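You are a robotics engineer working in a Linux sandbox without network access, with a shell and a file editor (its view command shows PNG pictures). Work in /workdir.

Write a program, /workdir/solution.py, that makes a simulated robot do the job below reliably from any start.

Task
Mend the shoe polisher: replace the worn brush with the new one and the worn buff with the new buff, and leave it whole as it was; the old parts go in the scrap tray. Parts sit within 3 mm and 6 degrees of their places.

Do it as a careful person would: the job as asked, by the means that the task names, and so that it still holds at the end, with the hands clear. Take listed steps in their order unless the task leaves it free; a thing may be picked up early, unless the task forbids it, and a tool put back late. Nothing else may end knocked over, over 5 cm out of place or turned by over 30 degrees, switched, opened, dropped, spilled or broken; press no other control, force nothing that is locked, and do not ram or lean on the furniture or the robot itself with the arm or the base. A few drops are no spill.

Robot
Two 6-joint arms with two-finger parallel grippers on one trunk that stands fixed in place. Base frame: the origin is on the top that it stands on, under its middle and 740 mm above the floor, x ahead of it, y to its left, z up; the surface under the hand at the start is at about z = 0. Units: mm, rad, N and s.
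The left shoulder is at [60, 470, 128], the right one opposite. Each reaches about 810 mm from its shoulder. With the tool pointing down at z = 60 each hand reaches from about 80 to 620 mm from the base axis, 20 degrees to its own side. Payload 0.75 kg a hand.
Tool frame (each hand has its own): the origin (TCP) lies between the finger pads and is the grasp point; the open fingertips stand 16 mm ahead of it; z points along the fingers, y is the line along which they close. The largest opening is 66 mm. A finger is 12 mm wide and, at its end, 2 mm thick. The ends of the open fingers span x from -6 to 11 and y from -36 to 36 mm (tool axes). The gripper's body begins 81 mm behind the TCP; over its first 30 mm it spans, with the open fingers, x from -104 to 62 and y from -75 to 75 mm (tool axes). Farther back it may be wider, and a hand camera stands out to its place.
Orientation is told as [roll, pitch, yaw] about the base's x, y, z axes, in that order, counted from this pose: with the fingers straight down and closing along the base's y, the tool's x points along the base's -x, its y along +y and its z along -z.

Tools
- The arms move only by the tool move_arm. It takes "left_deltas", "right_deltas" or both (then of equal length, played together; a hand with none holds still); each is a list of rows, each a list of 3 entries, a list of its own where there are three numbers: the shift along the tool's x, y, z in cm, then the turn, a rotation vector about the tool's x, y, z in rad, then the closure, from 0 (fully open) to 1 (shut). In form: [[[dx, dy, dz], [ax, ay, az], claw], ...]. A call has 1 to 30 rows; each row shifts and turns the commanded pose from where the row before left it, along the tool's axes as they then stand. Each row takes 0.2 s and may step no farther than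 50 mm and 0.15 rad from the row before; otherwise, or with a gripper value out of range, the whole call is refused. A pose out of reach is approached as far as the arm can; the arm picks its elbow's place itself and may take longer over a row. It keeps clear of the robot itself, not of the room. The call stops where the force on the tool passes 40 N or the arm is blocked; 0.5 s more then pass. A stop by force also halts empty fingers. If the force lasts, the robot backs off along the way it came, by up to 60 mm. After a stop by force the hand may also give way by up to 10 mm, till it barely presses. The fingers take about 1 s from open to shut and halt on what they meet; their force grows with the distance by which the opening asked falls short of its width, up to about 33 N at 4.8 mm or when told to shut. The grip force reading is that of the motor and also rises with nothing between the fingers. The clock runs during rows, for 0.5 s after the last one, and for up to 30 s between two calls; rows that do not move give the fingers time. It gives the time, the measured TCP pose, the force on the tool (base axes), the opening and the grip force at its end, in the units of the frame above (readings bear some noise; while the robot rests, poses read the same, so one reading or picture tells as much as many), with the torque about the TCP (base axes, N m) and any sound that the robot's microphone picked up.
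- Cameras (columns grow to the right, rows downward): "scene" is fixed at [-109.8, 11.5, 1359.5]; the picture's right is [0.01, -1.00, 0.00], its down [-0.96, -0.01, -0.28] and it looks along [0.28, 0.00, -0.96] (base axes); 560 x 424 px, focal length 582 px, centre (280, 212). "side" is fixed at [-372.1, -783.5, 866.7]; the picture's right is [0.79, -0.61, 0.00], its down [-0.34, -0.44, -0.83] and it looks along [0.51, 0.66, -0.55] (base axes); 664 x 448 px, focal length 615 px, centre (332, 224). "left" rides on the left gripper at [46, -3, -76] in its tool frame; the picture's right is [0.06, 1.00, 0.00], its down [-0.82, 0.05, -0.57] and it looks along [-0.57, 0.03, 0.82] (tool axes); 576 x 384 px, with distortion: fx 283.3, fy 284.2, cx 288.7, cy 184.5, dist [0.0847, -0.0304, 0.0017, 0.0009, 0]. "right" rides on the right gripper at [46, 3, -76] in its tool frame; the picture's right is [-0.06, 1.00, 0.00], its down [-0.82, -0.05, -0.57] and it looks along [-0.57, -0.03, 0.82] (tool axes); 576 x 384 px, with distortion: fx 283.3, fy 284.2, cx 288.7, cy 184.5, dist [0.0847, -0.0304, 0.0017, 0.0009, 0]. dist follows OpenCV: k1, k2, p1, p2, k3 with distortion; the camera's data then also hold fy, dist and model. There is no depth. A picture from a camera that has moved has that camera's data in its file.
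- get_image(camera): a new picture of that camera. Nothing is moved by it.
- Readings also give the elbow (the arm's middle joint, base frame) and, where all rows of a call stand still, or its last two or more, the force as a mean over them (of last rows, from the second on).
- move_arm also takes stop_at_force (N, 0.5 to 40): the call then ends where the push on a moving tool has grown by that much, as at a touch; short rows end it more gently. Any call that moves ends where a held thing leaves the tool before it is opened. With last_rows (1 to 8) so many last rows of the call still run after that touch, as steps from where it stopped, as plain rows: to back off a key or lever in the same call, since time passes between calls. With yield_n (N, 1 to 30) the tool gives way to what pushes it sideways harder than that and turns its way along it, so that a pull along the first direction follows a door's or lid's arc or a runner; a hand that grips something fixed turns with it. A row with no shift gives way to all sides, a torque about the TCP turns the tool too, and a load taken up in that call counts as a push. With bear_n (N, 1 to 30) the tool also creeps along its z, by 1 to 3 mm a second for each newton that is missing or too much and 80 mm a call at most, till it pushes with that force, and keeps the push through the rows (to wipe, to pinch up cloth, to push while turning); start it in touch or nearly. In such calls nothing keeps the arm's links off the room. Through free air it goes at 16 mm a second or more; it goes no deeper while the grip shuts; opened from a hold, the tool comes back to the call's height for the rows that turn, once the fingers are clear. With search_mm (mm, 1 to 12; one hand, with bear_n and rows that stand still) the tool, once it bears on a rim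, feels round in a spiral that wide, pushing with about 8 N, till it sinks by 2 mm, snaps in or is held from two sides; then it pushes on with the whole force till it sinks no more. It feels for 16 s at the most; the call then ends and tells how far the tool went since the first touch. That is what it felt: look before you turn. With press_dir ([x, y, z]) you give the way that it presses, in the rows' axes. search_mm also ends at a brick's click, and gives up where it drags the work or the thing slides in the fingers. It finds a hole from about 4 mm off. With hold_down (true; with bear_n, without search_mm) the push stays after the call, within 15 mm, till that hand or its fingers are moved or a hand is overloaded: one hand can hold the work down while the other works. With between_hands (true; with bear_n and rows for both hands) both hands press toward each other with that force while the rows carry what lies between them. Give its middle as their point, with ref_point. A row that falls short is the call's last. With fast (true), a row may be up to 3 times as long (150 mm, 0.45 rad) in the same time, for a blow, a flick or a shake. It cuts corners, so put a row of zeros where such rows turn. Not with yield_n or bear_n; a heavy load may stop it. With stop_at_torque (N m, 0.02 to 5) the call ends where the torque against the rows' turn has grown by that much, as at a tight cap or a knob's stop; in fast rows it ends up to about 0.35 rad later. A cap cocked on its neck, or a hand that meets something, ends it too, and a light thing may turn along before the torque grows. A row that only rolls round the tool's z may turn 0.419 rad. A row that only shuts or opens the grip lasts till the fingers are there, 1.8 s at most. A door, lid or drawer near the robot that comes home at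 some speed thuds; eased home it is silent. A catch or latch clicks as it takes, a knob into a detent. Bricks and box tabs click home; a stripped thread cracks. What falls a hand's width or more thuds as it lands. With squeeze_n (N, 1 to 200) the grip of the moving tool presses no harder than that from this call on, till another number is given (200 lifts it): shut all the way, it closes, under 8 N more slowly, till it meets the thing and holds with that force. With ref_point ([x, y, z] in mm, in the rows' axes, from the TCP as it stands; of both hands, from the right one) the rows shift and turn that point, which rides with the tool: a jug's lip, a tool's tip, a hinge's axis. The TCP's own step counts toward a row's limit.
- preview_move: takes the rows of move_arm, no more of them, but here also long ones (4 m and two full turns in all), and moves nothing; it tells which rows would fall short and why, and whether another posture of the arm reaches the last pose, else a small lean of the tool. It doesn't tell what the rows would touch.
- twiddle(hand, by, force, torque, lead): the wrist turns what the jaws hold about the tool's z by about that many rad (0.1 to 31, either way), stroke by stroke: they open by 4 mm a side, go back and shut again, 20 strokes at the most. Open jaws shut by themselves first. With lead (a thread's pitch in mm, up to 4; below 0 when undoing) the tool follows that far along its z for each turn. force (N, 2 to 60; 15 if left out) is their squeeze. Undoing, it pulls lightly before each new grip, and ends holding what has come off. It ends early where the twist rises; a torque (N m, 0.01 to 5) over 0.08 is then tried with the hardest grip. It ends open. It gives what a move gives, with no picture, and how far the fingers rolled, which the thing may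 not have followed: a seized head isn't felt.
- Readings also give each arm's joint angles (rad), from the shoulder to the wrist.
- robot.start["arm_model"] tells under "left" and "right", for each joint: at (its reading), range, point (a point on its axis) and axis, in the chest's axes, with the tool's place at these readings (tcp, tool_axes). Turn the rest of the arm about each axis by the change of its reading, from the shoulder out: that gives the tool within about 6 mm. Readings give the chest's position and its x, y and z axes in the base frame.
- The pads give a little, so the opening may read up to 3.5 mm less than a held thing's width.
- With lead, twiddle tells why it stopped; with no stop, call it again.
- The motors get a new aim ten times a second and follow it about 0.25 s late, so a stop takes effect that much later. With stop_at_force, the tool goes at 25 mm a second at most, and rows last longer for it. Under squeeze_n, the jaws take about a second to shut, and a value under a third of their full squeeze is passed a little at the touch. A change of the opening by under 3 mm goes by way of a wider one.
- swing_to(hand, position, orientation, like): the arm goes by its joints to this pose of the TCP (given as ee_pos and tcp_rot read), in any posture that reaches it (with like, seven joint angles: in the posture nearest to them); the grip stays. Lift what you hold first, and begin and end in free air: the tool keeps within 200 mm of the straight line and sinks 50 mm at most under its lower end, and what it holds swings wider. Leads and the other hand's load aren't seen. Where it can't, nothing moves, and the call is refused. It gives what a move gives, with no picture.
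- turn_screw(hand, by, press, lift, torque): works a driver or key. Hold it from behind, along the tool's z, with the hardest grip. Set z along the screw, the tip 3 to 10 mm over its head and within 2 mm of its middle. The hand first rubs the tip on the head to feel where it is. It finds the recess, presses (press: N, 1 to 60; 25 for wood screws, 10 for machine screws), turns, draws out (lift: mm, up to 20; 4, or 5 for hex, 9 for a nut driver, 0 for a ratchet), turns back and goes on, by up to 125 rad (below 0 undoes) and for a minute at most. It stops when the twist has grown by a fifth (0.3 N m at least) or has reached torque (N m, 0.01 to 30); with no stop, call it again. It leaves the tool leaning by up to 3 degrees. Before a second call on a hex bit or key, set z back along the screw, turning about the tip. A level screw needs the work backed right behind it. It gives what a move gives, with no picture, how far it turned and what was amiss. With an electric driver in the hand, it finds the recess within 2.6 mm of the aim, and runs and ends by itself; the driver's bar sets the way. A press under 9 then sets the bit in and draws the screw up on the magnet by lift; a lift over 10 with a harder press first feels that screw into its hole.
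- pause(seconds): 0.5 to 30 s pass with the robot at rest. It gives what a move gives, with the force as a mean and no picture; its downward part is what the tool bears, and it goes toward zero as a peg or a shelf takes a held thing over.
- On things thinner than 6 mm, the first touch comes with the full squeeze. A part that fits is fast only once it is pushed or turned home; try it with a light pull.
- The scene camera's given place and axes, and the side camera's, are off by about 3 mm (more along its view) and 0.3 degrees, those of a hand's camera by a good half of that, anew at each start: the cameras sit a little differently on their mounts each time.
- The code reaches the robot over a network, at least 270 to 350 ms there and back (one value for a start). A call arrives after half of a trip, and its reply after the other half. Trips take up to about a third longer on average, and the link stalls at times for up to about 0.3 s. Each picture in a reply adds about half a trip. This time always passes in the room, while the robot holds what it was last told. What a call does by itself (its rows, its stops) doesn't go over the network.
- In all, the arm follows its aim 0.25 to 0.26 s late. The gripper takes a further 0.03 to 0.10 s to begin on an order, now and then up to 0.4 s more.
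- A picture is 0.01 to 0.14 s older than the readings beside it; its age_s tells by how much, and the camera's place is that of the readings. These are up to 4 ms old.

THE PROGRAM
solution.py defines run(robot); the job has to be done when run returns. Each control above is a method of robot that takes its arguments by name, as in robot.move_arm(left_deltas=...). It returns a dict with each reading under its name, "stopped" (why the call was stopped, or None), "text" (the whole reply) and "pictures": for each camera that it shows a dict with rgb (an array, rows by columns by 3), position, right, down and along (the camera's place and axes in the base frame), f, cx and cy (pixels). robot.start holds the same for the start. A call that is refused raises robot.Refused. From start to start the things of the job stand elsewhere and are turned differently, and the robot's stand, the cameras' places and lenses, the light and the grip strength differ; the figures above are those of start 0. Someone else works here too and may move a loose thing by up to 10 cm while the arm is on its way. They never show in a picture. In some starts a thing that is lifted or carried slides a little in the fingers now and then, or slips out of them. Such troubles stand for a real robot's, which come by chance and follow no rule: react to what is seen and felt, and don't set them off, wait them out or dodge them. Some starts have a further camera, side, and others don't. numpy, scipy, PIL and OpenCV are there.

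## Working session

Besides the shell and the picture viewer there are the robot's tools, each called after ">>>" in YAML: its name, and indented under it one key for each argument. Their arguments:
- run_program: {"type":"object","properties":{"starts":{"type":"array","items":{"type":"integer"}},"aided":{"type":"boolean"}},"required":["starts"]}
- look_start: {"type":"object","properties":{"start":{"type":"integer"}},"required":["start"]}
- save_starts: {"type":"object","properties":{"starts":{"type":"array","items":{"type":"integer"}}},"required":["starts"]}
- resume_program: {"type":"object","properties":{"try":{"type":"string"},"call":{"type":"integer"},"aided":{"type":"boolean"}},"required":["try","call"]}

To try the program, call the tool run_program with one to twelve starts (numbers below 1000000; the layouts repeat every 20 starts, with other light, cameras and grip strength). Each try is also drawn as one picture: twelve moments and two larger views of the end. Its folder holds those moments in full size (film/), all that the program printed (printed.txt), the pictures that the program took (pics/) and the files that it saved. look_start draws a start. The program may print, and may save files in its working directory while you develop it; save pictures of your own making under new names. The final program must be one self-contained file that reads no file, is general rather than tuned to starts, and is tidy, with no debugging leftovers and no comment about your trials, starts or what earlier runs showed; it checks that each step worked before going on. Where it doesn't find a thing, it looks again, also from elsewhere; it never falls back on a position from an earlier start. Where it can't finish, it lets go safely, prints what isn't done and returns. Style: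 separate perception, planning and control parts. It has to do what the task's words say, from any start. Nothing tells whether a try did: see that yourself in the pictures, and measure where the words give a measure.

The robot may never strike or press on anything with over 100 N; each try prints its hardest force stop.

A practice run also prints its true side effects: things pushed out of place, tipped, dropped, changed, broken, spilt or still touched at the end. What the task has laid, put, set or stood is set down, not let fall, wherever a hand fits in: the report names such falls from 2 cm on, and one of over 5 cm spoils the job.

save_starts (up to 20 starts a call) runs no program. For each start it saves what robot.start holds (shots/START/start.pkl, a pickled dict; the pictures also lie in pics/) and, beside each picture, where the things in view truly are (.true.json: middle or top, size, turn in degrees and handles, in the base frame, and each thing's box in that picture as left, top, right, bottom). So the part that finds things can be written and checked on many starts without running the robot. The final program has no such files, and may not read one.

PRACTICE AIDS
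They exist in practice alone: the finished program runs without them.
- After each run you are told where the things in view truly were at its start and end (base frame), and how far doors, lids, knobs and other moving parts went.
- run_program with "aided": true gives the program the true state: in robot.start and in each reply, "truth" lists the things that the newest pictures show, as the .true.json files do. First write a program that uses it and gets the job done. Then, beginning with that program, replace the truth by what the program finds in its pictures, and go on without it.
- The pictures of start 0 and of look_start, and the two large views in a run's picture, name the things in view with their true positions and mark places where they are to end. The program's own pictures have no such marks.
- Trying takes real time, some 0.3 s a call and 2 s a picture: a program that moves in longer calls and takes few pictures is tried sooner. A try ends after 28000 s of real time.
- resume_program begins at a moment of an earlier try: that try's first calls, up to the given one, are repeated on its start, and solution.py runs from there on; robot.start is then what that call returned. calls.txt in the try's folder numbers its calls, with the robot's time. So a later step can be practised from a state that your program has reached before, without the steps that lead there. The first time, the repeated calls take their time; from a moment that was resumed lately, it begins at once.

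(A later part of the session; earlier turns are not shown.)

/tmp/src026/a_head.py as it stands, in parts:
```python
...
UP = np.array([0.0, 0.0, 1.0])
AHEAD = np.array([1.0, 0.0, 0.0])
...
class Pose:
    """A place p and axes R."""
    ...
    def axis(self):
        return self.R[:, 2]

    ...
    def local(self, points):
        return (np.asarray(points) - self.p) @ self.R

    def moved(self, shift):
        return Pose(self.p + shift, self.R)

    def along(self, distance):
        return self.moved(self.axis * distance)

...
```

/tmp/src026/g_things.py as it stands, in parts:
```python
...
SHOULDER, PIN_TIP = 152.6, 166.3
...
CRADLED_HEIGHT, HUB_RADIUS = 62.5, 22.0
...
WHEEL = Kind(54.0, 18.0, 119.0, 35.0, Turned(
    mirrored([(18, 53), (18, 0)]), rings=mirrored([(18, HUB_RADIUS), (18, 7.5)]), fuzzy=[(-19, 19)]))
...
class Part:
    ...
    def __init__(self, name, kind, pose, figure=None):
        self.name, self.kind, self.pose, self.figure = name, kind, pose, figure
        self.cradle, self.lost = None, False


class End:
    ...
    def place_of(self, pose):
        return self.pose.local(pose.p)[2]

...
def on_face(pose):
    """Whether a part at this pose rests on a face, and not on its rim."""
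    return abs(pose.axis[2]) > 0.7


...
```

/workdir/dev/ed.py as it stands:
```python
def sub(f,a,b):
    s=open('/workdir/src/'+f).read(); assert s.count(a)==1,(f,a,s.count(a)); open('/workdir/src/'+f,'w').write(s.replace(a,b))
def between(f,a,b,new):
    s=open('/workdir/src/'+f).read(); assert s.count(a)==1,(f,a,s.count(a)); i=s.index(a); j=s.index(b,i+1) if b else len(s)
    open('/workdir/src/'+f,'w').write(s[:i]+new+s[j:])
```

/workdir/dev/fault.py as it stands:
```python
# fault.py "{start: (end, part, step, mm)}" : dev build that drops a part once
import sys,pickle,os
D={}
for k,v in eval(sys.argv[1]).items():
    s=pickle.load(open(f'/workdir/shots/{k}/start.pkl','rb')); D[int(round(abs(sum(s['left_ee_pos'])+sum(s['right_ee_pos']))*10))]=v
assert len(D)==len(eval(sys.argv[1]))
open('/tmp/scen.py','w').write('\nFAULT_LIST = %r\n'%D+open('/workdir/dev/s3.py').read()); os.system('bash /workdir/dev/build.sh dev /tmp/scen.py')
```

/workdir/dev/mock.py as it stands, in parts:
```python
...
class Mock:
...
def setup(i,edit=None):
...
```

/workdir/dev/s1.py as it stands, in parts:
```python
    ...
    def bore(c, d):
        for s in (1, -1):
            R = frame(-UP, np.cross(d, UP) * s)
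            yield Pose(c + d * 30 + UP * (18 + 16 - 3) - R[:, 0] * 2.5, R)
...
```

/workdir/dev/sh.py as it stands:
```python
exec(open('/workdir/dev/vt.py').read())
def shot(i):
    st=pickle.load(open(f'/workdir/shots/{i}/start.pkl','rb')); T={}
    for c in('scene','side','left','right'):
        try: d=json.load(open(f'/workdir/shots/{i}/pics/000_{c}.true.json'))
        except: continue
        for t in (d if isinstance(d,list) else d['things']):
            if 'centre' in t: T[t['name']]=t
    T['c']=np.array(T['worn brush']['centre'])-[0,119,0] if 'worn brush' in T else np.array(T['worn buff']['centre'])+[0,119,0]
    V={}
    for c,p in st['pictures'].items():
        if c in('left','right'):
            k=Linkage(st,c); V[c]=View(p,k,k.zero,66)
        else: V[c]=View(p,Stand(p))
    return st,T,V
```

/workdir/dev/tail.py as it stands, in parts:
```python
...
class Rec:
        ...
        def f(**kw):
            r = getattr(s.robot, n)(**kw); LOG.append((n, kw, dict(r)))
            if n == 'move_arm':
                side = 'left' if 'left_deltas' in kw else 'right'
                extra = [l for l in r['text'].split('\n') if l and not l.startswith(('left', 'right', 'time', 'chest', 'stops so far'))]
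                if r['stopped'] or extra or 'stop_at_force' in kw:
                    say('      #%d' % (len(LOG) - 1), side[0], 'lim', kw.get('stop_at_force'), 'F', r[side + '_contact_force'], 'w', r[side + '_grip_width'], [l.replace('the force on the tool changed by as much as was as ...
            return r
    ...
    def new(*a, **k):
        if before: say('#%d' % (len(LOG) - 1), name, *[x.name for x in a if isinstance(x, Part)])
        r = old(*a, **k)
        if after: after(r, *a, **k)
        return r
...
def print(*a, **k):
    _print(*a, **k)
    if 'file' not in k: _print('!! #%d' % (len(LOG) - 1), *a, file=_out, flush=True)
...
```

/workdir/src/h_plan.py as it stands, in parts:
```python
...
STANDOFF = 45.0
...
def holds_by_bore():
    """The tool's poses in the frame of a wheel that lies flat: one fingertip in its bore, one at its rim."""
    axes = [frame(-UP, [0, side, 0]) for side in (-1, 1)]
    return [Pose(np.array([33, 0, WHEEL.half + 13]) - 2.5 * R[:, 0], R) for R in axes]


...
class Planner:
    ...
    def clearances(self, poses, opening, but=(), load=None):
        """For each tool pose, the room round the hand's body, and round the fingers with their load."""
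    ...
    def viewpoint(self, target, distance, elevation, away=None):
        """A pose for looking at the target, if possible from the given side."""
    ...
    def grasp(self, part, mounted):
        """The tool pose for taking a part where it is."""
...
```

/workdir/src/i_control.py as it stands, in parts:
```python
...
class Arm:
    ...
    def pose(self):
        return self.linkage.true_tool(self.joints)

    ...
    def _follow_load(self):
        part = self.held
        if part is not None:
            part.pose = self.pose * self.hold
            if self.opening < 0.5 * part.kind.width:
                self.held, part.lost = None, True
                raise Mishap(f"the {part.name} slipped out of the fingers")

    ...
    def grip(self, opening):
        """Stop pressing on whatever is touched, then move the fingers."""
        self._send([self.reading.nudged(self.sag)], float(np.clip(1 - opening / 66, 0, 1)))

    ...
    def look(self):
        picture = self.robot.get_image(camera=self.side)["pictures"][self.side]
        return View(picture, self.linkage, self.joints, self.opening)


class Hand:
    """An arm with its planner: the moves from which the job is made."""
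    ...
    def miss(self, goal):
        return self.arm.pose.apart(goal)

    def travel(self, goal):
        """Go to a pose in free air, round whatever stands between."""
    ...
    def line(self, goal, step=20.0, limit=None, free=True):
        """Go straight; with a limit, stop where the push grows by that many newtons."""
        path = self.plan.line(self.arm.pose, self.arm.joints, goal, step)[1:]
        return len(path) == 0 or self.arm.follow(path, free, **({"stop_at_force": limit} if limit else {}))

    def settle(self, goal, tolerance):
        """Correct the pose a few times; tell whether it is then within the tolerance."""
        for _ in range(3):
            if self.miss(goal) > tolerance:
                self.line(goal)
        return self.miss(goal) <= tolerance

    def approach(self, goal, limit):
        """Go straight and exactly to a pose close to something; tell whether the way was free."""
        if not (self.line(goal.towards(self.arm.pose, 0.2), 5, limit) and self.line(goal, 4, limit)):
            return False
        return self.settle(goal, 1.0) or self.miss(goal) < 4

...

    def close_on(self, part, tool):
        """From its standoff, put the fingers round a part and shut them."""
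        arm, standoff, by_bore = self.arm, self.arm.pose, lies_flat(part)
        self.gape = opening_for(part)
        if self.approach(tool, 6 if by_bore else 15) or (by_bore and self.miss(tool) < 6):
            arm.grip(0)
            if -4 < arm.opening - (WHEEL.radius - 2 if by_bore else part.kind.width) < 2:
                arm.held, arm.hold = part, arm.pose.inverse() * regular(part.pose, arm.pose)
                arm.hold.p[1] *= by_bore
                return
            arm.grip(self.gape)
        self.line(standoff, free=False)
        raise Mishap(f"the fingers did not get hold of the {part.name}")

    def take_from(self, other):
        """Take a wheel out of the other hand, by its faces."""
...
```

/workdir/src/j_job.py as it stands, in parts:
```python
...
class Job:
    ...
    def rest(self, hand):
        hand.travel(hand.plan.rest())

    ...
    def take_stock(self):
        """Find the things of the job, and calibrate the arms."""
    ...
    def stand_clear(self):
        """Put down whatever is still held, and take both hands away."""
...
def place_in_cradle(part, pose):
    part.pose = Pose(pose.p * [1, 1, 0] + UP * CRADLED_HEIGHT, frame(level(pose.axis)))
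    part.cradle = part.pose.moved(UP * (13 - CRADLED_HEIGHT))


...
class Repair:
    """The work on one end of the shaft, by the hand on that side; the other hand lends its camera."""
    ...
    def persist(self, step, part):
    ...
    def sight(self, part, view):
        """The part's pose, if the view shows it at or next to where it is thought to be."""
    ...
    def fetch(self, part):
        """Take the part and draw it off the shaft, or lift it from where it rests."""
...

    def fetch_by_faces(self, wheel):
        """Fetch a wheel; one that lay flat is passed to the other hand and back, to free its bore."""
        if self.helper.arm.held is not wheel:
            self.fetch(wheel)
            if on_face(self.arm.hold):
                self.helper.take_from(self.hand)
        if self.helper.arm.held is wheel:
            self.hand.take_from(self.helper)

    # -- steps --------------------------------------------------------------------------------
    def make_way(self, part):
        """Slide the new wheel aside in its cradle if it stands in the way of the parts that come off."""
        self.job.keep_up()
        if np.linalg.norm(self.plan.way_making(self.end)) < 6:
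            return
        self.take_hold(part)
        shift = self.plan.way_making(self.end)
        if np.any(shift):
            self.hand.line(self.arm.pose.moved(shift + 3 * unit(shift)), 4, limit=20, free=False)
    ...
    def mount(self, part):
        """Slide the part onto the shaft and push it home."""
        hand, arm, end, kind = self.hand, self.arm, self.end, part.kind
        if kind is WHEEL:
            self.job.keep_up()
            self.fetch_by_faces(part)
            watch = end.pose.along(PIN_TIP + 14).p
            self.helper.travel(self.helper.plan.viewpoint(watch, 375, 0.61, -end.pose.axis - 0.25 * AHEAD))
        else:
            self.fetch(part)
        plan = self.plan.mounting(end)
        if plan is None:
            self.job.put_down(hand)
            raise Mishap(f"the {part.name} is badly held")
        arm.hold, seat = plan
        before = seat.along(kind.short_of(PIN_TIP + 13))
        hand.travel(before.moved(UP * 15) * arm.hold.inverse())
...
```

```bash
cd /workdir; cat > dev/mockhand.py <<'E'
# handover in the kinematic mock
import sys
A=sys.argv[1:]; sys.argv=sys.argv[:1]; __name__='x'
exec(open('/workdir/dev/mock.py').read())
_m=Mock.move_arm
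def m(s,**kw):
    r=_m(s,**kw); n='left' if kw.get('left_deltas') else 'right'; arm=s.job.hands[n=='right'].arm
    if arm.closure==1:
        w=s.wheel; s.w[n]=r[n+'_grip_width']=(52 if abs(w.pose.axis@s.cmd[n].axis)>0.7 else 34) if s.special else r[n+'_grip_width']
    return r
Mock.move_arm=m
for i in map(int,A):
  for e in (0,1):
    job,r=setup(i); end=job.ends[e]; rep=Repair(job,end); r.wheel=end.new; r.special=True
    for p in (end.worn,end.spacer,end.cap): p.lost=True
    end.new.pose=Pose(end.pose.along(300).p*[1,1,0]+[-90,0,18],np.eye(3))
    _t=Hand.travel
    def t(s,goal):
        _t(s,goal); q=s.arm.joints; b,f,l=s.plan.clearances([s.arm.pose],66,[end.new]); print('   ',s.arm.side,s.arm.pose.p.round(),(s.arm.pose.axis*10).round(),q.round(1),b.round(),f.round())
    Hand.travel=t
    print('layout',i,e)
    try: rep.mount(end.new); print('  ok',end.place_of(end.new.pose))
    except (Mishap,Failure) as x: print('  FAILED',x)
    Hand.travel=_t
E
python3 dev/mockhand.py 0 9
```

```text
layout 0 0
    left [170. 347.  94.] [ -0.   0. -10.] [ 0.8 -0.6  2.5  0.   1.2  0.1] [32.] [65.]
    right [ 290. -437.  320.] [ -0.  -0. -10.] [ 0.1 -0.4  1.6 -0.   1.9  0.1] [251.] [200.]
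    left [360.  45. 233.] [ 0. -8. -6.] [0.7 0.2 1.6 0.9 0.9 0.4] [111.] [100.]
    right [360. -55. 312.] [-0.  6. -8.] [0.8 0.2 1.1 0.5 1.3 0.8] [196.] [44.]
    left [290. 437. 320.] [ -0.   0. -10.] [ 0.1 -0.4  1.6  0.   1.9  0.1] [250.] [200.]
    right [240. -37. 268.] [ 0.  8. -6.] [ 1.  -0.1  1.8  0.7  0.7 -0.9] [122.] [107.]
    left [240.  72. 295.] [ 0. -8. -6.] [ 0.9 -0.2  1.8  0.7  0.8 -0.9] [171.] [63.]
    right [173. -44. 300.] [ 1.  6. -8.] [ 1.3 -0.1  1.6  0.   1.  -0. ] [33.] [48.]
    left [235. 222. 156.] [ -0.   0. -10.] [ 1.  -0.2  2.   0.   1.3  1. ] [107.] [29.]
    right [ 290. -437.  320.] [ -0.  -0. -10.] [ 0.1 -0.4  1.6  0.   1.9  0.1] [251.] [200.]
  ok 116.99949957856666
layout 0 1
    right [ 115. -260.   94.] [ -0.  -0. -10.] [ 1.3 -0.4  2.4  0.   1.1  0.1] [81.] [86.]
    left [290. 437. 320.] [ -0.   0. -10.] [ 0.1 -0.4  1.6  0.   1.9  0.1] [250.] [200.]
    right [240. -45. 232.] [ 0.  8. -6.] [ 1.  -0.1  1.9  0.8  0.7 -2.7] [112.] [50.]
    left [240.  56. 312.] [-0. -6. -8.] [ 1.  -0.   1.5  0.4  1.1  1. ] [181.] [44.]
    right [ 290. -437.  320.] [  0.   0. -10.] [ 0.1 -0.4  1.6  0.   1.9  0.1] [251.] [200.]
    left [240.  36. 268.] [ 0. -8. -6.] [ 1.  -0.1  1.8  0.7  0.7 -0.9] [119.] [107.]
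    right [240. -72. 295.] [-0.  8. -6.] [ 0.9 -0.2  1.8  0.7  0.8 -0.9] [187.] [63.]
    left [181.  63. 277.] [ 1. -6. -8.] [ 1.3 -0.2  1.7  0.   0.9 -0.1] [41.] [60.]
    right [ 235. -172.  156.] [ -0.  -0. -10.] [ 1.  -0.   1.8  0.   1.3  1. ] [107.] [29.]
    left [290. 437. 320.] [ -0.  -0. -10.] [ 0.1 -0.4  1.6  0.   1.9  0.1] [250.] [200.]
  ok 117.00046756684647
layout 9 0
    left [165. 160.  94.] [ -0.   0. -10.] [ 1.2 -0.   2.  -0.   1.1  0.1] [82.] [121.]
    right [ 289. -437.  320.] [  0.  -0. -10.] [ 0.1 -0.4  1.6 -0.   1.9  0.1] [250.] [199.]
    left [240.  45. 233.] [-0. -8. -6.] [ 1.  -0.1  1.9  0.8  0.7 -2.7] [159.] [91.]
    right [240. -56. 312.] [ 0.  6. -8.] [ 1.  -0.   1.5  0.4  1.1  1. ] [184.] [44.]
    left [290. 437. 320.] [  0.   0. -10.] [ 0.1 -0.4  1.6  0.   1.9  0.1] [251.] [200.]
    right [240. -36. 268.] [ 0.  8. -6.] [ 1.  -0.1  1.8  0.7  0.7 -0.9] [122.] [109.]
    left [240.  72. 295.] [-0. -8. -6.] [ 0.9 -0.2  1.8  0.7  0.8 -0.9] [227.] [63.]
    right [ 231. -163.  278.] [ 1.  6. -8.] [ 0.9 -0.4  1.9  0.3  1.  -0.5] [156.] [114.]
    left [274.  72. 155.] [  2.  -0. -10.] [ 1.2  0.3  1.5 -0.2  1.3  1.2] [107.] [29.]
    right [ 290. -437.  320.] [ -0.  -0. -10.] [ 0.1 -0.4  1.6  0.   1.9  0.1] [251.] [200.]
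  ok 117.0010913677258
layout 9 1
    right [ 226. -415.   94.] [ -0.  -0. -10.] [ 0.3 -0.5  2.5  0.   1.1  1.5] [29.] [46.]
    left [289. 437. 320.] [ -0.   0. -10.] [ 0.1 -0.4  1.6 -0.   1.9  0.1] [250.] [199.]
    right [240. -45. 232.] [ 0.  8. -6.] [ 1.  -0.1  1.9  0.8  0.7 -2.7] [79.] [55.]
    left [240.  56. 311.] [-0. -6. -8.] [ 1.  -0.   1.5  0.4  1.1  1. ] [219.] [44.]
    right [ 290. -437.  320.] [ -0.  -0. -10.] [ 0.1 -0.4  1.6  0.   1.9  0.1] [251.] [200.]
    left [240.  36. 268.] [ 0. -8. -6.] [ 1.  -0.1  1.8  0.7  0.7 -0.9] [174.] [103.]
    right [240. -72. 295.] [-0.  8. -6.] [ 0.9 -0.2  1.8  0.7  0.8 -0.9] [149.] [63.]
    left [331.  -9. 230.] [-1. -8. -6.] [ 0.8  0.3  1.4  0.8  1.  -1.2] [29.] [12.]
    right [ 285. -322.  156.] [ -0.  -0. -10.] [ 0.6 -0.3  2.1  0.   1.3  0.6] [108.] [29.]
    left [290. 437. 320.] [ -0.  -0. -10.] [ 0.1 -0.4  1.6  0.   1.9  0.1] [251.] [200.]
  ok 117.00104784576791
```

```bash
cd /workdir; cat > /tmp/e.py <<'E'
exec(open('/workdir/dev/ed.py').read())
sub('j_job.py','''            self.hand.take_from(self.helper)
''','''            self.hand.take_from(self.helper)
            self.job.rest(self.hand)
''')
E
python3 /tmp/e.py; python3 dev/mockhand.py 9 | grep -v "290. \|289. "; python3 dev/fault.py "{9:(0,'new','mount',200),7:(0,'new','mount',120),12:(1,'new','mount',130),2:(1,'new','mount',150)}"
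```

```text
layout 9 0
    left [165. 160.  94.] [ -0.   0. -10.] [ 1.2 -0.   2.  -0.   1.1  0.1] [82.] [121.]
    left [240.  45. 233.] [-0. -8. -6.] [ 1.  -0.1  1.9  0.8  0.7 -2.7] [159.] [91.]
    right [240. -56. 312.] [ 0.  6. -8.] [ 1.  -0.   1.5  0.4  1.1  1. ] [184.] [44.]
    right [240. -36. 268.] [ 0.  8. -6.] [ 1.  -0.1  1.8  0.7  0.7 -0.9] [122.] [109.]
    left [240.  72. 295.] [-0. -8. -6.] [ 0.9 -0.2  1.8  0.7  0.8 -0.9] [227.] [63.]
    right [ 231. -163.  278.] [ 1.  6. -8.] [ 0.9 -0.4  1.9  0.3  1.  -0.5] [156.] [114.]
    left [273.  72. 154.] [  2.  -0. -10.] [ 1.2  0.3  1.5 -0.2  1.3  1.2] [107.] [28.]
  ok 117.00079344296967
layout 9 1
    right [ 226. -415.   94.] [ -0.  -0. -10.] [ 0.3 -0.5  2.5  0.   1.1  1.5] [29.] [46.]
    right [240. -45. 232.] [ 0.  8. -6.] [ 1.  -0.1  1.9  0.8  0.7 -2.7] [79.] [55.]
    left [240.  56. 311.] [-0. -6. -8.] [ 1.  -0.   1.5  0.4  1.1  1. ] [219.] [44.]
    left [240.  36. 268.] [ 0. -8. -6.] [ 1.  -0.1  1.8  0.7  0.7 -0.9] [174.] [103.]
    right [240. -72. 295.] [-0.  8. -6.] [ 0.9 -0.2  1.8  0.7  0.8 -0.9] [149.] [63.]
    left [230. -87. 277.] [ 1. -6. -8.] [ 1.3  0.4  1.   0.   1.1 -0.1] [156.] [114.]
    right [ 285. -322.  156.] [ -0.  -0. -10.] [ 0.6 -0.3  2.1  0.   1.3  0.6] [107.] [29.]
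  ok 117.0010426211496
2223 solution.py
```

>>> run_program:
  starts: [9,7,12,2]
  aided: true

```text
start 9: the program ran to its end; ended at 553 s after 274 calls; force stops 0; side effects: none; picture: runs/027_start9/film.png
truly, at the start (base frame, mm): new brush middle [384.0, 216.0, 63.0], turned -26.0 degrees; shaft spacer middle [285.0, 20.0, 95.0], turned 90.0 degrees; new buff middle [480.0, -425.0, 63.0], turned -22.0 degrees; shaft spacer middle [285.0, -270.0, 95.0], turned -90.0 degrees; end cap middle [285.0, 40.0, 95.0], turned 90.0 degrees; end cap middle [285.0, -290.0, 95.0], turned 90.0 degrees; worn brush middle [285.0, -6.0, 95.0], turned 90.0 degrees; worn buff middle [285.0, -244.0, 95.0], turned -90.0 degrees; scrap tray top [455.0, -125.0, 4.0], turned -90.0 degrees; shoe nozzle middle [351.0, 465.0, 43.0], turned -90.0 degrees; shoe nozzle middle [351.0, 385.0, 43.0], turned -90.0 degrees; long air tube middle [460.0, 465.0, 70.0], turned -90.0 degrees; scent cartridge middle [245.0, 465.0, 20.0], turned -90.0 degrees; timer knob middle [245.0, 385.0, 9.0], turned -90.0 degrees; short air tube middle [460.0, 385.0, 45.0], turned -90.0 degrees; shoe dryer base middle [350.0, 695.0, 38.0], turned -90.0 degrees
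truly, at the end (base frame, mm): new brush middle [285.0, -6.0, 95.0], turned -180.0 degrees; shaft spacer middle [285.0, 19.0, 95.0], turned 0.0 degrees; new buff middle [480.0, -425.0, 63.0], turned -22.0 degrees; shaft spacer middle [285.0, -270.0, 95.0], turned -90.0 degrees; end cap middle [285.0, 40.0, 95.0], turned 180.0 degrees; end cap middle [285.0, -290.0, 95.0], turned 90.0 degrees; worn brush middle [458.0, -53.0, 22.0], turned 76.0 degrees; worn buff middle [285.0, -244.0, 95.0], turned -90.0 degrees; scrap tray top [455.0, -125.0, 4.0], turned -90.0 degrees; shoe nozzle middle [351.0, 465.0, 43.0], turned -90.0 degrees; shoe nozzle middle [351.0, 385.0, 43.0], turned -90.0 degrees; scent cartridge middle [245.0, 465.0, 20.0], turned -90.0 degrees; long air tube middle [460.0, 465.0, 70.0], turned -90.0 degrees; timer knob middle [245.0, 385.0, 9.0], turned -90.0 degrees; short air tube middle [460.0, 385.0, 45.0], turned -90.0 degrees; wheel cradle middle [480.0, -425.0, 13.0], turned -112.0 degrees
Trying again: the new brush slipped out of the fingers.
Trying again: the fingers did not get hold of the new brush.
Trying again: the fingers did not get hold of the new brush.
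Trying again: the fingers did not get hold of the new brush.
Trying again: the fingers did not get hold of the new brush.
DONE

start 7: the program ran to its end; ended at 446 s after 209 calls; force stops 0; side effects: none; picture: runs/027_start7/film.png
truly, at the start (base frame, mm): new brush middle [316.0, 270.0, 63.0], turned -30.0 degrees; shaft spacer middle [285.0, 170.0, 95.0], turned 90.0 degrees; new buff middle [338.0, -319.0, 63.0], turned 21.0 degrees; shaft spacer middle [285.0, -120.0, 95.0], turned -90.0 degrees; end cap middle [285.0, 190.0, 95.0], turned 90.0 degrees; end cap middle [285.0, -140.0, 95.0], turned 90.0 degrees; worn brush middle [285.0, 144.0, 95.0], turned 90.0 degrees; worn buff middle [285.0, -94.0, 95.0], turned -90.0 degrees; scrap tray top [428.0, -59.0, 4.0], turned 83.0 degrees; scrap tray middle [428.0, -59.0, 15.0], turned 83.0 degrees; wheel cradle middle [316.0, 270.0, 13.0], turned -120.0 degrees; wheel cradle middle [338.0, -319.0, 13.0], turned -69.0 degrees; leaflet middle [634.0, 25.0, 133.0], turned -90.0 degrees
truly, at the end (base frame, mm): new brush middle [285.0, 144.0, 95.0], turned 180.0 degrees; shaft spacer middle [285.0, 169.0, 95.0], turned 180.0 degrees; new buff middle [338.0, -319.0, 63.0], turned 21.0 degrees; shaft spacer middle [285.0, -120.0, 95.0], turned -90.0 degrees; end cap middle [285.0, 190.0, 95.0], turned 180.0 degrees; end cap middle [285.0, -140.0, 95.0], turned 90.0 degrees; worn brush middle [436.0, 4.0, 22.0], turned 84.0 degrees; worn buff middle [285.0, -94.0, 95.0], turned -90.0 degrees; scrap tray top [428.0, -59.0, 4.0], turned 83.0 degrees; shoe nozzle middle [351.0, 535.0, 43.0], turned -90.0 degrees; shoe nozzle middle [351.0, 615.0, 43.0], turned -90.0 degrees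; wheel cradle middle [338.0, -319.0, 13.0], turned -69.0 degrees; timer knob middle [245.0, 535.0, 9.0], turned -90.0 degrees; short air tube middle [460.0, 535.0, 45.0], turned -90.0 degrees; wheel cradle middle [317.0, 287.0, 13.0], turned -120.0 degrees; long air tube middle [460.0, 615.0, 70.0], turned -90.0 degrees
Trying again: the arm was held up on its way.
Trying again: the new brush slipped out of the fingers.
DONE

start 12: the program ran to its end; ended at 423 s after 185 calls; force stops 0; side effects: none; picture: runs/027_start12/film.png
truly, at the start (base frame, mm): new brush middle [468.0, 196.0, 63.0], turned -25.0 degrees; shaft spacer middle [285.0, 20.0, 95.0], turned 90.0 degrees; new buff middle [332.0, -442.0, 63.0], turned 25.0 degrees; shaft spacer middle [285.0, -270.0, 95.0], turned -90.0 degrees; end cap middle [285.0, 40.0, 95.0], turned 90.0 degrees; end cap middle [285.0, -290.0, 95.0], turned 90.0 degrees; worn brush middle [285.0, -6.0, 95.0], turned 90.0 degrees; worn buff middle [285.0, -244.0, 95.0], turned -90.0 degrees; scrap tray top [455.0, -125.0, 4.0], turned -90.0 degrees; long air tube middle [460.0, 465.0, 70.0], turned -90.0 degrees; shoe nozzle middle [351.0, 465.0, 43.0], turned -90.0 degrees; shoe nozzle middle [351.0, 385.0, 43.0], turned -90.0 degrees; short air tube middle [460.0, 385.0, 45.0], turned -90.0 degrees; timer knob middle [245.0, 385.0, 9.0], turned -90.0 degrees; wheel cradle middle [332.0, -442.0, 13.0], turned -65.0 degrees; shoe dryer base middle [350.0, 695.0, 38.0], turned -90.0 degrees
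truly, at the end (base frame, mm): new brush middle [468.0, 196.0, 63.0], turned -25.0 degrees; shaft spacer middle [285.0, 20.0, 95.0], turned 90.0 degrees; new buff middle [285.0, -244.0, 95.0], turned -180.0 degrees; shaft spacer middle [285.0, -269.0, 95.0], turned -180.0 degrees; end cap middle [285.0, 40.0, 95.0], turned 90.0 degrees; end cap middle [285.0, -290.0, 95.0], turned 0.0 degrees; worn brush middle [285.0, -6.0, 95.0], turned 90.0 degrees; worn buff middle [457.0, -194.0, 22.0], turned 67.0 degrees; scrap tray top [455.0, -125.0, 4.0], turned -90.0 degrees; shoe nozzle middle [351.0, 465.0, 43.0], turned -90.0 degrees; shoe nozzle middle [351.0, 385.0, 43.0], turned -90.0 degrees; long air tube middle [460.0, 465.0, 70.0], turned -90.0 degrees; wheel cradle middle [332.0, -442.0, 13.0], turned -65.0 degrees; timer knob middle [245.0, 385.0, 9.0], turned -90.0 degrees; short air tube middle [460.0, 385.0, 45.0], turned -90.0 degrees; wheel cradle middle [468.0, 196.0, 13.0], turned -115.0 degrees
Trying again: the new buff slipped out of the fingers.
DONE

start 2: the program ran to its end; ended at 464 s after 211 calls; force stops 0; side effects: none; picture: runs/027_start2/film.png
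truly, at the start (base frame, mm): new brush middle [349.0, 215.0, 63.0], turned -23.0 degrees; shaft spacer middle [235.0, 120.0, 95.0], turned 90.0 degrees; new buff middle [355.0, -244.0, 63.0], turned -13.0 degrees; shaft spacer middle [235.0, -170.0, 95.0], turned -90.0 degrees; end cap middle [235.0, 140.0, 95.0], turned 90.0 degrees; end cap middle [235.0, -190.0, 95.0], turned 90.0 degrees; worn brush middle [235.0, 94.0, 95.0], turned 90.0 degrees; worn buff middle [235.0, -144.0, 95.0], turned -90.0 degrees; scrap tray top [405.0, -25.0, 4.0], turned -90.0 degrees; wheel cradle middle [349.0, 215.0, 13.0], turned -113.0 degrees; scrap tray middle [405.0, -25.0, 15.0], turned -90.0 degrees; wheel cradle middle [355.0, -244.0, 13.0], turned -103.0 degrees; leaflet middle [586.0, -39.0, 133.0], turned -90.0 degrees; shoe nozzle middle [301.0, 485.0, 43.0], turned -90.0 degrees
truly, at the end (base frame, mm): new brush middle [349.0, 215.0, 63.0], turned -23.0 degrees; shaft spacer middle [235.0, 120.0, 95.0], turned 90.0 degrees; new buff middle [235.0, -144.0, 95.0], turned -180.0 degrees; shaft spacer middle [235.0, -169.0, 95.0], turned 180.0 degrees; end cap middle [235.0, 140.0, 95.0], turned 90.0 degrees; end cap middle [235.0, -190.0, 95.0], turned 0.0 degrees; worn brush middle [235.0, 94.0, 95.0], turned 90.0 degrees; worn buff middle [405.0, 39.0, 22.0], turned 90.0 degrees; scrap tray top [405.0, -25.0, 4.0], turned -90.0 degrees; shoe nozzle middle [301.0, 485.0, 43.0], turned -90.0 degrees; shoe nozzle middle [301.0, 565.0, 43.0], turned -90.0 degrees; short air tube middle [410.0, 485.0, 45.0], turned -90.0 degrees; long air tube middle [410.0, 565.0, 70.0], turned -90.0 degrees; timer knob middle [195.0, 485.0, 9.0], turned -90.0 degrees; scent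 cartridge middle [195.0, 565.0, 20.0], turned -90.0 degrees; wheel cradle middle [359.0, -244.0, 13.0], turned -101.0 degrees
Trying again: the new buff slipped out of the fingers.
Trying again: the new buff slipped out of the fingers.
DONE
```

```bash
cd /workdir; grep -B12 -A3 "held up" runs/027_start7/trace.txt | cut -c1-190; echo; for s in 7 2 9; do echo == $s; sed -n '/INJECT/,/mount .* spacer/p' runs/027_start$s/trace.txt | cut -c1-170| grep -v "strays\|figure\|lim 12"; done
```

```text
    closed #96 worn brush w 33.5 miss [-0.4  1.6 -0.3] q [1.  0.2 1.7 0.  1.3 1. ]
      #97 l lim 30 F [1.5, -3.3, -0.6] w 33.5 
      #103 l lim 8 F [0.9, 0.6, 1.5] w 33.5 
      #104 l lim 8 F [0.2, -0.5, 1.0] w 33.5 
    set_down P[429.8 -15.8  57. ] a[  9.  69. -72.] gap 2.7 q [0.7 0.6 1.4 0.9 0.9 0.1]
    rest #108 fit 0.72 L273 P[431.6  -0.6  21.8] a[  0.  -0. 100.] d[-12.6   0.4  -0.2] 0.1deg
#108 mount new brush
    figure brown #112 fit 0.73 L6453 P[308.9 286.8  62.5] a[53. 85.  0.] [-1.3  0.5  0. ]
      #115 l lim 15 F [0.9, -1.4, 2.7] w 54.5 
      #116 l lim 15 F [0.4, -0.1, 2.1] w 54.5 
    closed #117 new brush w 33.8 miss [ 0.4  0.1 -0.7] q [ 0.6 -0.1  2.1 -0.   1.1  0.1]
      #119 r lim None F [2.1, 0.4, 0.5] w 65.9 ['stopped in row 1 (left hand): the held thing left the tool']
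!! #120 Trying again: the arm was held up on its way.
#120 mount new brush
INJECTED P[309.4 286.6  92.6] a[54. 84. -0.] w 0.0
   truth new brush [314.0, 288.0, 63.0] yaw -32.0 tilt 90

== 7
INJECTED P[309.4 286.6  92.6] a[54. 84. -0.] w 0.0
   truth new brush [314.0, 288.0, 63.0] yaw -32.0 tilt 90
!! #128 Trying again: the new brush slipped out of the fingers.
#128 mount new brush
#130 seek new brush
    confirm True P[311.6 282.6  62.5] a[55. 83.  0.]
      #139 l lim 15 F [0.0, -1.1, 3.2] w 55.1 
      #140 l lim 15 F [-0.2, -0.6, 2.4] w 55.1 
    closed #142 new brush w 33.5 miss [-0.1  0.  -0. ] q [ 0.6 -0.2  2.3 -0.   0.9  0.1]
    hand #145 fit 0.67 L139 P[283.1 219.3 109.6] a[  0. 100.  -0.] d[ 1.1  3.1 -0. ] 0.3deg
      #153 l lim 18 F [-3.9, 10.5, -0.5] w 33.5 
    pushed True [-0.6  0.9  2.7] sag [  0.   -2.5   7.1  -3.9 -16.4  25.5]
#158 mount brush spacer
== 2
INJECTED P[ 358.1 -247.9   90.5] a[27. 96. -1.] w 0.0
   truth new buff [84.0, -235.0, 55.0] yaw 170.0 tilt 90
!! #115 Trying again: the new buff slipped out of the fingers.
#115 mount new buff
#117 seek new buff
    confirm True P[  93.  -240.7   62.5] a[18. 98.  0.]
      #127 r lim 15 F [-0.1, 1.3, 1.9] w 54.9 
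      #128 r lim 15 F [0.1, 1.0, 2.0] w 54.9 
    closed #131 new buff w 33.6 miss [ 0.4 -0.3  0.1] q [ 1.4 -0.3  2.3 -0.   1.2 -1.5]
      #133 r lim None F [1.1, 3.1, 1.3] w 0.0 ['stopped in row 8 (right hand): the held thing left the tool']
!! #133 Trying again: the new buff slipped out of the fingers.
#133 mount new buff
#135 seek new buff
    confirm True P[ 259.7 -273.8   62.5] a[  6. 100.   0.]
      #145 r lim 15 F [1.4, 0.9, 1.7] w 54.9 
      #146 r lim 15 F [0.8, 0.0, 2.6] w 54.9 
    closed #149 new buff w 33.2 miss [ 0.6 -0.4  0.2] q [ 0.8 -0.2  2.2 -0.   1.2  0.8]
    hand #152 fit 0.63 L131 P[ 238.2 -224.1  101.5] a[   1. -100.    1.] d[-7.2  4.  -0. ] 0.1deg
    pushed True [-1.4  0.9  1. ] sag [ 3.1  3.7  3.4 14.1 -2.3  2.7]
#160 mount buff spacer
== 9
INJECTED P[387.5 216.2  88.6] a[45. 89.  0.] w 0.0
   truth new brush [284.0, 199.0, 31.0] yaw 100.0 tilt 164
!! #107 Trying again: the new brush slipped out of the fingers.
#107 mount new brush
#109 seek new brush
    confirm True P[286.3 196.1  32.1] a[-28.  -5.  96.]
    rest #117 fit 0.70 L357 P[287.3 196.8  32. ] a[-28.  -4.  96.] d[0.1 0.3 0.7] 0.4deg
      #119 l lim 6 F [0.0, -0.9, 2.6] w 61.0 
      #120 l lim 6 F [-0.6, 0.1, -0.2] w 61.0 ['stopped in row 3 (left hand): FORCE']
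!! #123 Trying again: the fingers did not get hold of the new brush.
#123 mount new brush
    rest #127 fit 0.74 L348 P[287.  196.5  32. ] a[-27.  -4.  96.] d[-0.3 -0.2  0.2] 0.3deg
      #129 l lim 6 F [0.6, -0.4, 2.1] w 61.0 
      #130 l lim 6 F [-0.6, -0.2, 1.7] w 61.0 ['stopped in row 3 (left hand): FORCE']
!! #133 Trying again: the fingers did not get hold of the new brush.
#133 mount new brush
    rest #137 fit 0.70 L341 P[277.9 189.6  31.3] a[-26.  -5.  96.] d[-8.9 -7.   2. ] 0.8deg
    rest #139 fit 0.72 L349 P[277.7 189.5  30.7] a[-25.  -5.  97.] d[-0.3 -0.2 -0.5] 0.6deg
      #141 l lim 6 F [-0.3, -1.1, 2.1] w 61.0 
      #142 l lim 6 F [-0.2, 0.2, 2.3] w 61.0 ['stopped in row 3 (left hand): FORCE']
!! #145 Trying again: the fingers did not get hold of the new brush.
#145 mount new brush
    rest #149 fit 0.42 L420 P[281.6 191.7  30. ] a[-26.  -5.  97.] d[ 3.6  2.2 -1.8] 0.4deg
#149 seek new brush
    confirm True P[276.4 192.4  19.9] a[ -1.  -2. 100.]
    rest #155 fit 0.70 L370 P[276.5 192.   19.1] a[ -0.  -1. 100.] d[-0.  -0.  -0.2] 0.1deg
      #158 l lim 6 F [0.1, -0.5, 1.5] w 61.0 
      #159 l lim 6 F [0.1, 0.6, 0.9] w 61.0 ['stopped in row 3 (left hand): FORCE']
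!! #162 Trying again: the fingers did not get hold of the new brush.
#162 mount new brush
    rest #166 fit 0.69 L353 P[276.3 191.4  18.8] a[ -0.  -0. 100.] d[-0.1 -0.6 -0.3] 0.3deg
      #168 l lim 6 F [0.2, -0.6, 2.1] w 61.0 
      #169 l lim 6 F [0.3, -1.2, 1.9] w 61.0 
    closed #171 new brush w 51.8 miss [-0.3  0.6  0.9] q [ 1.   0.2  2.  -0.1  1.   0.6]
      #179 r lim 15 F [0.7, 0.6, 2.0] w 66.0 
      #180 r lim 15 F [-0.1, -0.7, 1.9] w 66.0 
    closed #184 new brush w 33.6 miss [0.8 0.5 0.2] q [1.  0.  1.5 0.4 1.1 0.9]
      #192 l lim 15 F [-2.0, 3.4, -0.4] w 65.8 
      #193 l lim 15 F [-1.2, 4.1, -1.7] w 65.8 
    closed #197 new brush w 33.6 miss [0.2 0.2 0.3] q [ 1.  -0.1  1.8  0.7  0.7 -0.9]
    hand #204 fit 0.61 L130 P[288.   72.9 103.7] a[ -0. 100.   1.] d[-1.4 -0.2 -0. ] 0.1deg
    pushed False [-1.1  1.2 63.3] sag [ -1.9  -4.3   6.1 -28.6  -0.5  -2.7]
    hand #209 fit 0.64 L120 P[286.9  68.4  92.7] a[  1. 100.  -0.] d[ 0.6 -0.4 -0. ] 0.2deg
      #216 l lim None F [-1.4, 7.7, -4.6] w 33.6 ['the left tool went since the first touch: [-1.3, -51.0, 1.0]', 'stopped in row 1 (left hand): it sank and bears again, 
    pushed True [1.9 0.4 0.3] sag [ -2.   -3.    6.9 -26.4   2.2  -3.1]
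#220 mount brush spacer
```

```bash
cd /workdir; cat > /tmp/e.py <<'E'
exec(open('/workdir/dev/ed.py').read())
between('j_job.py','    def fetch_by_faces(self, wheel):','    # -- steps','''    def fetch_by_faces(self, wheel):
        """Fetch a wheel; one that lay flat is passed to the other hand and back, to free its bore."""
        if self.helper.arm.held is not wheel:
            self.post_helper()
            self.fetch(wheel)
            if on_face(self.arm.hold):
                self.helper.take_from(self.hand)
        if self.helper.arm.held is wheel:
            self.hand.take_from(self.helper)
            self.job.rest(self.hand)
            self.post_helper()

    def post_helper(self):
        """Put the other hand where its camera sees the hub of a wheel that is held before the shaft."""
        end = self.end.pose
        self.helper.travel(self.helper.plan.viewpoint(end.along(PIN_TIP + 14).p, 375, 0.61, -end.axis - 0.25 * AHEAD))

''')
sub('j_job.py','''            watch = end.pose.along(PIN_TIP + 14).p
            self.helper.travel(self.helper.plan.viewpoint(watch, 375, 0.61, -end.pose.axis - 0.25 * AHEAD))
''','')
sub('g_things.py','self.cradle, self.lost = None, False','self.cradle, self.lost, self.dropped = None, False, False')
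sub('i_control.py','self.held, part.lost = None, True','self.held, part.lost, part.dropped = None, True, True')
sub('j_job.py','''    part.cradle = part.pose.moved(UP * (13 - CRADLED_HEIGHT))''','''    if not part.dropped:
        part.cradle = part.pose.moved(UP * (13 - CRADLED_HEIGHT))''')
E
python3 /tmp/e.py; cat > dev/s5.py <<'E'

def scenario(robot):
    job = Job(robot); job.take_stock()
    n = int(round(abs(sum(robot.start['left_ee_pos']) + sum(robot.start['right_ee_pos'])) * 10))
    end = job.ends[WHICH[n]]; rep = Repair(job, end); hand, arm = rep.hand, rep.arm
    for step, part in ((rep.make_way, end.new), (rep.park, end.cap), (rep.park, end.spacer), (rep.scrap, end.worn)): rep.persist(step, part)
    part = end.worn; arm.grip(66); t0 = rep.plan.grasp(part, False)
    for flip in (1, -1):
        side = np.sign((part.pose.p - t0.p) @ t0.R[:, 1]) * flip
        out = []
        for dx in (0, -1.5, 1.5, -3, 3, -4.5, 4.5):
            def tool(dx):
                return Pose(part.pose.p - t0.R[:, 1] * side * 33 + UP * 31 + t0.R[:, 0] * (dx - 2.5), t0.R)
            if dx == 0:
                arm.grip(66); hand.travel(tool(0).along(-STANDOFF)); part.pose = rep.sight(part, arm.look()) or part.pose; arm.grip(61)
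            hand.settle(tool(dx).along(-12), 0.7)
            hand.line(tool(dx).along(4), 2, limit=5, free=False)
            e = tool(0).local(arm.pose.p); out.append('x%.1f y%.1f depth %.1f' % tuple(e + [0, 0, 3]))
            hand.line(tool(dx).along(-12), free=False)
        print('side', side, ' | '.join(out))
        hand.line(tool(0).along(-STANDOFF))
    job.stand_clear()
_run = scenario
E
python3 - <<'E'
import pickle,os
D={}
for k,v in {9:0,3:1,7:0}.items():
    s=pickle.load(open(f'/workdir/shots/{k}/start.pkl','rb')); D[int(round(abs(sum(s['left_ee_pos'])+sum(s['right_ee_pos']))*10))]=v
open('/tmp/scen.py','w').write('\nWHICH = %r\n'%D+open('/workdir/dev/s5.py').read()); os.system('bash /workdir/dev/build.sh dev /tmp/scen.py')
E
```

```text
2216 solution.py
```

>>> run_program:
  starts: [9,3,7]
  aided: true

```text
start 9: the program ran to its end; ended at 205 s after 96 calls; force stops 0; side effects: none; picture: runs/028_start9/film.png
truly, at the start (base frame, mm): new brush middle [384.0, 216.0, 63.0], turned -26.0 degrees; shaft spacer middle [285.0, 20.0, 95.0], turned 90.0 degrees; new buff middle [480.0, -425.0, 63.0], turned -22.0 degrees; shaft spacer middle [285.0, -270.0, 95.0], turned -90.0 degrees; end cap middle [285.0, 40.0, 95.0], turned 90.0 degrees; end cap middle [285.0, -290.0, 95.0], turned 90.0 degrees; worn brush middle [285.0, -6.0, 95.0], turned 90.0 degrees; worn buff middle [285.0, -244.0, 95.0], turned -90.0 degrees; scrap tray top [455.0, -125.0, 4.0], turned -90.0 degrees; shoe nozzle middle [351.0, 465.0, 43.0], turned -90.0 degrees; shoe nozzle middle [351.0, 385.0, 43.0], turned -90.0 degrees; long air tube middle [460.0, 465.0, 70.0], turned -90.0 degrees; scent cartridge middle [245.0, 465.0, 20.0],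 turned -90.0 degrees; timer knob middle [245.0, 385.0, 9.0], turned -90.0 degrees; short air tube middle [460.0, 385.0, 45.0], turned -90.0 degrees; shoe dryer base middle [350.0, 695.0, 38.0], turned -90.0 degrees
truly, at the end (base frame, mm): new brush middle [384.0, 216.0, 63.0], turned -26.0 degrees; shaft spacer middle [71.0, 181.0, 7.0], turned -1.0 degrees; new buff middle [480.0, -425.0, 63.0], turned -22.0 degrees; shaft spacer middle [285.0, -270.0, 95.0], turned -90.0 degrees; end cap middle [152.0, 79.0, 12.0], turned 30.0 degrees; end cap middle [285.0, -290.0, 95.0], turned 90.0 degrees; worn brush middle [459.0, -54.0, 22.0], turned 73.0 degrees; worn buff middle [285.0, -244.0, 95.0], turned -90.0 degrees; scrap tray top [455.0, -125.0, 4.0], turned -90.0 degrees; scrap tray middle [455.0, -125.0, 15.0], turned -90.0 degrees; leaflet middle [634.0, -125.0, 133.0], turned -90.0 degrees; wheel cradle middle [384.0, 216.0, 13.0], turned -116.0 degrees; wheel cradle middle [480.0, -425.0, 13.0], turned -112.0 degrees; short air tube middle [460.0, 385.0, 45.0], turned -90.0 degrees; shoe nozzle middle [351.0, 385.0, 43.0], turned -90.0 degrees; timer knob middle [245.0, 385.0, 9.0], turned -90.0 degrees
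Traceback (most recent call last):
  File "solution.py", line 2188, in run
    try: _run(Rec(robot))
         ~~~~^^^^^^^^^^^^
  File "solution.py", line 2202, in scenario
    side = np.sign((part.pose.p - t0.p) @ t0.R[:, 1]) * flip
                                  ^^^^
AttributeError: 'NoneType' object has no attribute 'p'

start 3: the program ran to its end; ended at 350 s after 178 calls; force stops 0; side effects: none; picture: runs/028_start3/film.png
truly, at the start (base frame, mm): new brush middle [225.0, 252.0, 63.0], turned 40.0 degrees; shaft spacer middle [235.0, 70.0, 95.0], turned 90.0 degrees; new buff middle [315.0, -390.0, 63.0], turned 37.0 degrees; shaft spacer middle [235.0, -220.0, 95.0], turned -90.0 degrees; end cap middle [235.0, 90.0, 95.0], turned 90.0 degrees; end cap middle [235.0, -240.0, 95.0], turned 90.0 degrees; worn brush middle [235.0, 44.0, 95.0], turned 90.0 degrees; worn buff middle [235.0, -194.0, 95.0], turned -90.0 degrees; scrap tray top [405.0, -75.0, 4.0], turned -90.0 degrees; scrap tray middle [405.0, -75.0, 15.0], turned -90.0 degrees; wheel cradle middle [225.0, 252.0, 13.0], turned -50.0 degrees; wheel cradle middle [315.0, -390.0, 13.0], turned -53.0 degrees; leaflet middle [592.0, -72.0, 133.0], turned -91.0 degrees
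truly, at the end (base frame, mm): new brush middle [225.0, 252.0, 63.0], turned 40.0 degrees; shaft spacer middle [235.0, 70.0, 95.0], turned 90.0 degrees; new buff middle [315.0, -390.0, 63.0], turned 37.0 degrees; shaft spacer middle [46.0, -145.0, 7.0], turned 31.0 degrees; end cap middle [235.0, 90.0, 95.0], turned 90.0 degrees; end cap middle [122.0, -252.0, 12.0], turned -1.0 degrees; worn brush middle [235.0, 44.0, 95.0], turned 90.0 degrees; worn buff middle [406.0, -151.0, 22.0], turned 90.0 degrees; scrap tray top [405.0, -75.0, 4.0], turned -90.0 degrees; shoe nozzle middle [301.0, 435.0, 43.0], turned -90.0 degrees; shoe nozzle middle [301.0, 515.0, 43.0], turned -90.0 degrees; short air tube middle [410.0, 435.0, 45.0], turned -90.0 degrees; wheel cradle middle [315.0, -390.0, 13.0], turned -53.0 degrees; scent cartridge middle [195.0, 515.0, 20.0], turned -90.0 degrees; timer knob middle [195.0, 435.0, 9.0], turned -90.0 degrees; wheel cradle middle [225.0, 252.0, 13.0], turned -50.0 degrees
side 1.0 x-1.1 y0.5 depth 5.3 | x-1.4 y-2.2 depth 1.8 | x1.4 y1.5 depth 0.5 | x-2.9 y1.8 depth 0.6 | x4.1 y-0.4 depth 0.4 | x-4.6 y1.7 depth 0.6 | x5.4 y1.2 depth 0.6
side -1.0 x0.0 y-0.4 depth 1.5 | x-2.8 y0.8 depth 0.3 | x1.1 y1.8 depth 0.2 | x-3.4 y1.6 depth 0.1 | x1.8 y0.7 depth 0.3 | x-4.6 y1.3 depth 0.3 | x5.1 y-1.4 depth 0.3

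start 7: the program ran to its end; ended at 301 s after 150 calls; force stops 0; side effects: none; picture: runs/028_start7/film.png
truly, at the start (base frame, mm): new brush middle [316.0, 270.0, 63.0], turned -30.0 degrees; shaft spacer middle [285.0, 170.0, 95.0], turned 90.0 degrees; new buff middle [338.0, -319.0, 63.0], turned 21.0 degrees; shaft spacer middle [285.0, -120.0, 95.0], turned -90.0 degrees; end cap middle [285.0, 190.0, 95.0], turned 90.0 degrees; end cap middle [285.0, -140.0, 95.0], turned 90.0 degrees; worn brush middle [285.0, 144.0, 95.0], turned 90.0 degrees; worn buff middle [285.0, -94.0, 95.0], turned -90.0 degrees; scrap tray top [428.0, -59.0, 4.0], turned 83.0 degrees; scrap tray middle [428.0, -59.0, 15.0], turned 83.0 degrees; wheel cradle middle [316.0, 270.0, 13.0], turned -120.0 degrees; wheel cradle middle [338.0, -319.0, 13.0], turned -69.0 degrees; leaflet middle [634.0, 25.0, 133.0], turned -90.0 degrees
truly, at the end (base frame, mm): new brush middle [325.0, 285.0, 63.0], turned -27.0 degrees; shaft spacer middle [45.0, 251.0, 7.0], turned -180.0 degrees; new buff middle [338.0, -319.0, 63.0], turned 21.0 degrees; shaft spacer middle [285.0, -120.0, 95.0], turned -90.0 degrees; end cap middle [149.0, 177.0, 12.0], turned 150.0 degrees; end cap middle [285.0, -140.0, 95.0], turned 90.0 degrees; worn brush middle [434.0, 5.0, 22.0], turned 85.0 degrees; worn buff middle [285.0, -94.0, 95.0], turned -90.0 degrees; scrap tray top [428.0, -59.0, 4.0], turned 83.0 degrees; scrap tray middle [428.0, -59.0, 15.0], turned 83.0 degrees; leaflet middle [634.0, 25.0, 133.0], turned -90.0 degrees; wheel cradle middle [323.0, 283.0, 13.0], turned -120.0 degrees; wheel cradle middle [338.0, -319.0, 13.0], turned -69.0 degrees
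side -1.0 x1.2 y-0.1 depth -7.8 | x-2.4 y0.6 depth -5.2 | x2.3 y1.1 depth -2.5 | x-2.8 y0.3 depth -0.3 | x3.8 y0.4 depth -5.1 | x-3.3 y0.2 depth -8.9 | x3.5 y-0.5 depth -10.8
Traceback (most recent call last):
  File "solution.py", line 2188, in run
    try: _run(Rec(robot))
         ~~~~^^^^^^^^^^^^
  File "solution.py", line 2208, in scenario
    arm.grip(66); hand.travel(tool(0).along(-STANDOFF)); part.pose = rep.sight(part, arm.look()) or part.pose; arm.grip(61)
                  ~~~~~~~~~~~^^^^^^^^^^^^^^^^^^^^^^^^^^
  File "solution.py", line 1552, in travel
    path = self.plan.route(goal)
  File "solution.py", line 1258, in route
    raise Mishap("a pose is out of reach")
<run_path>.Mishap: a pose is out of reach
```

```bash
cd /workdir; cat > /tmp/e.py <<'E'
exec(open('/workdir/dev/ed.py').read())
sub('h_plan.py','np.array([33, 0, WHEEL.half + 13]) - 2.5 * R[:, 0]','np.array([31.5, 0, WHEEL.half + 13]) - 3 * R[:, 0]')
sub('i_control.py','if self.approach(tool, 6 if by_bore else 15) or (by_bore and self.miss(tool) < 6):','if self.enter_bore(tool) if by_bore else self.approach(tool, 15):')
sub('i_control.py','''    def close_on(self, part, tool):''','''    def enter_bore(self, tool):
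        """Dip at places round this pose until the fingertip sinks into the bore, which it only just fits."""
        for aside in (0, -1, 1, -2, 2, -0.5, 0.5):
            aim = tool.moved(tool.R[:, 0] * aside)
            self.settle(aim.along(-10), 0.7)
            self.line(aim.along(2), 2, limit=8, free=False)
            if tool.local(self.arm.pose.p)[2] > -0.8:
                return True
        return False

    def close_on(self, part, tool):''')
E
python3 /tmp/e.py; python3 dev/fault.py "{9:(0,'new','mount',200),7:(0,'new','mount',170),12:(1,'new','mount',230),0:(0,'worn','scrap',25),1:(1,'worn','scrap',200),15:(1,'new','mount',160)}"
```

```text
2239 solution.py
```

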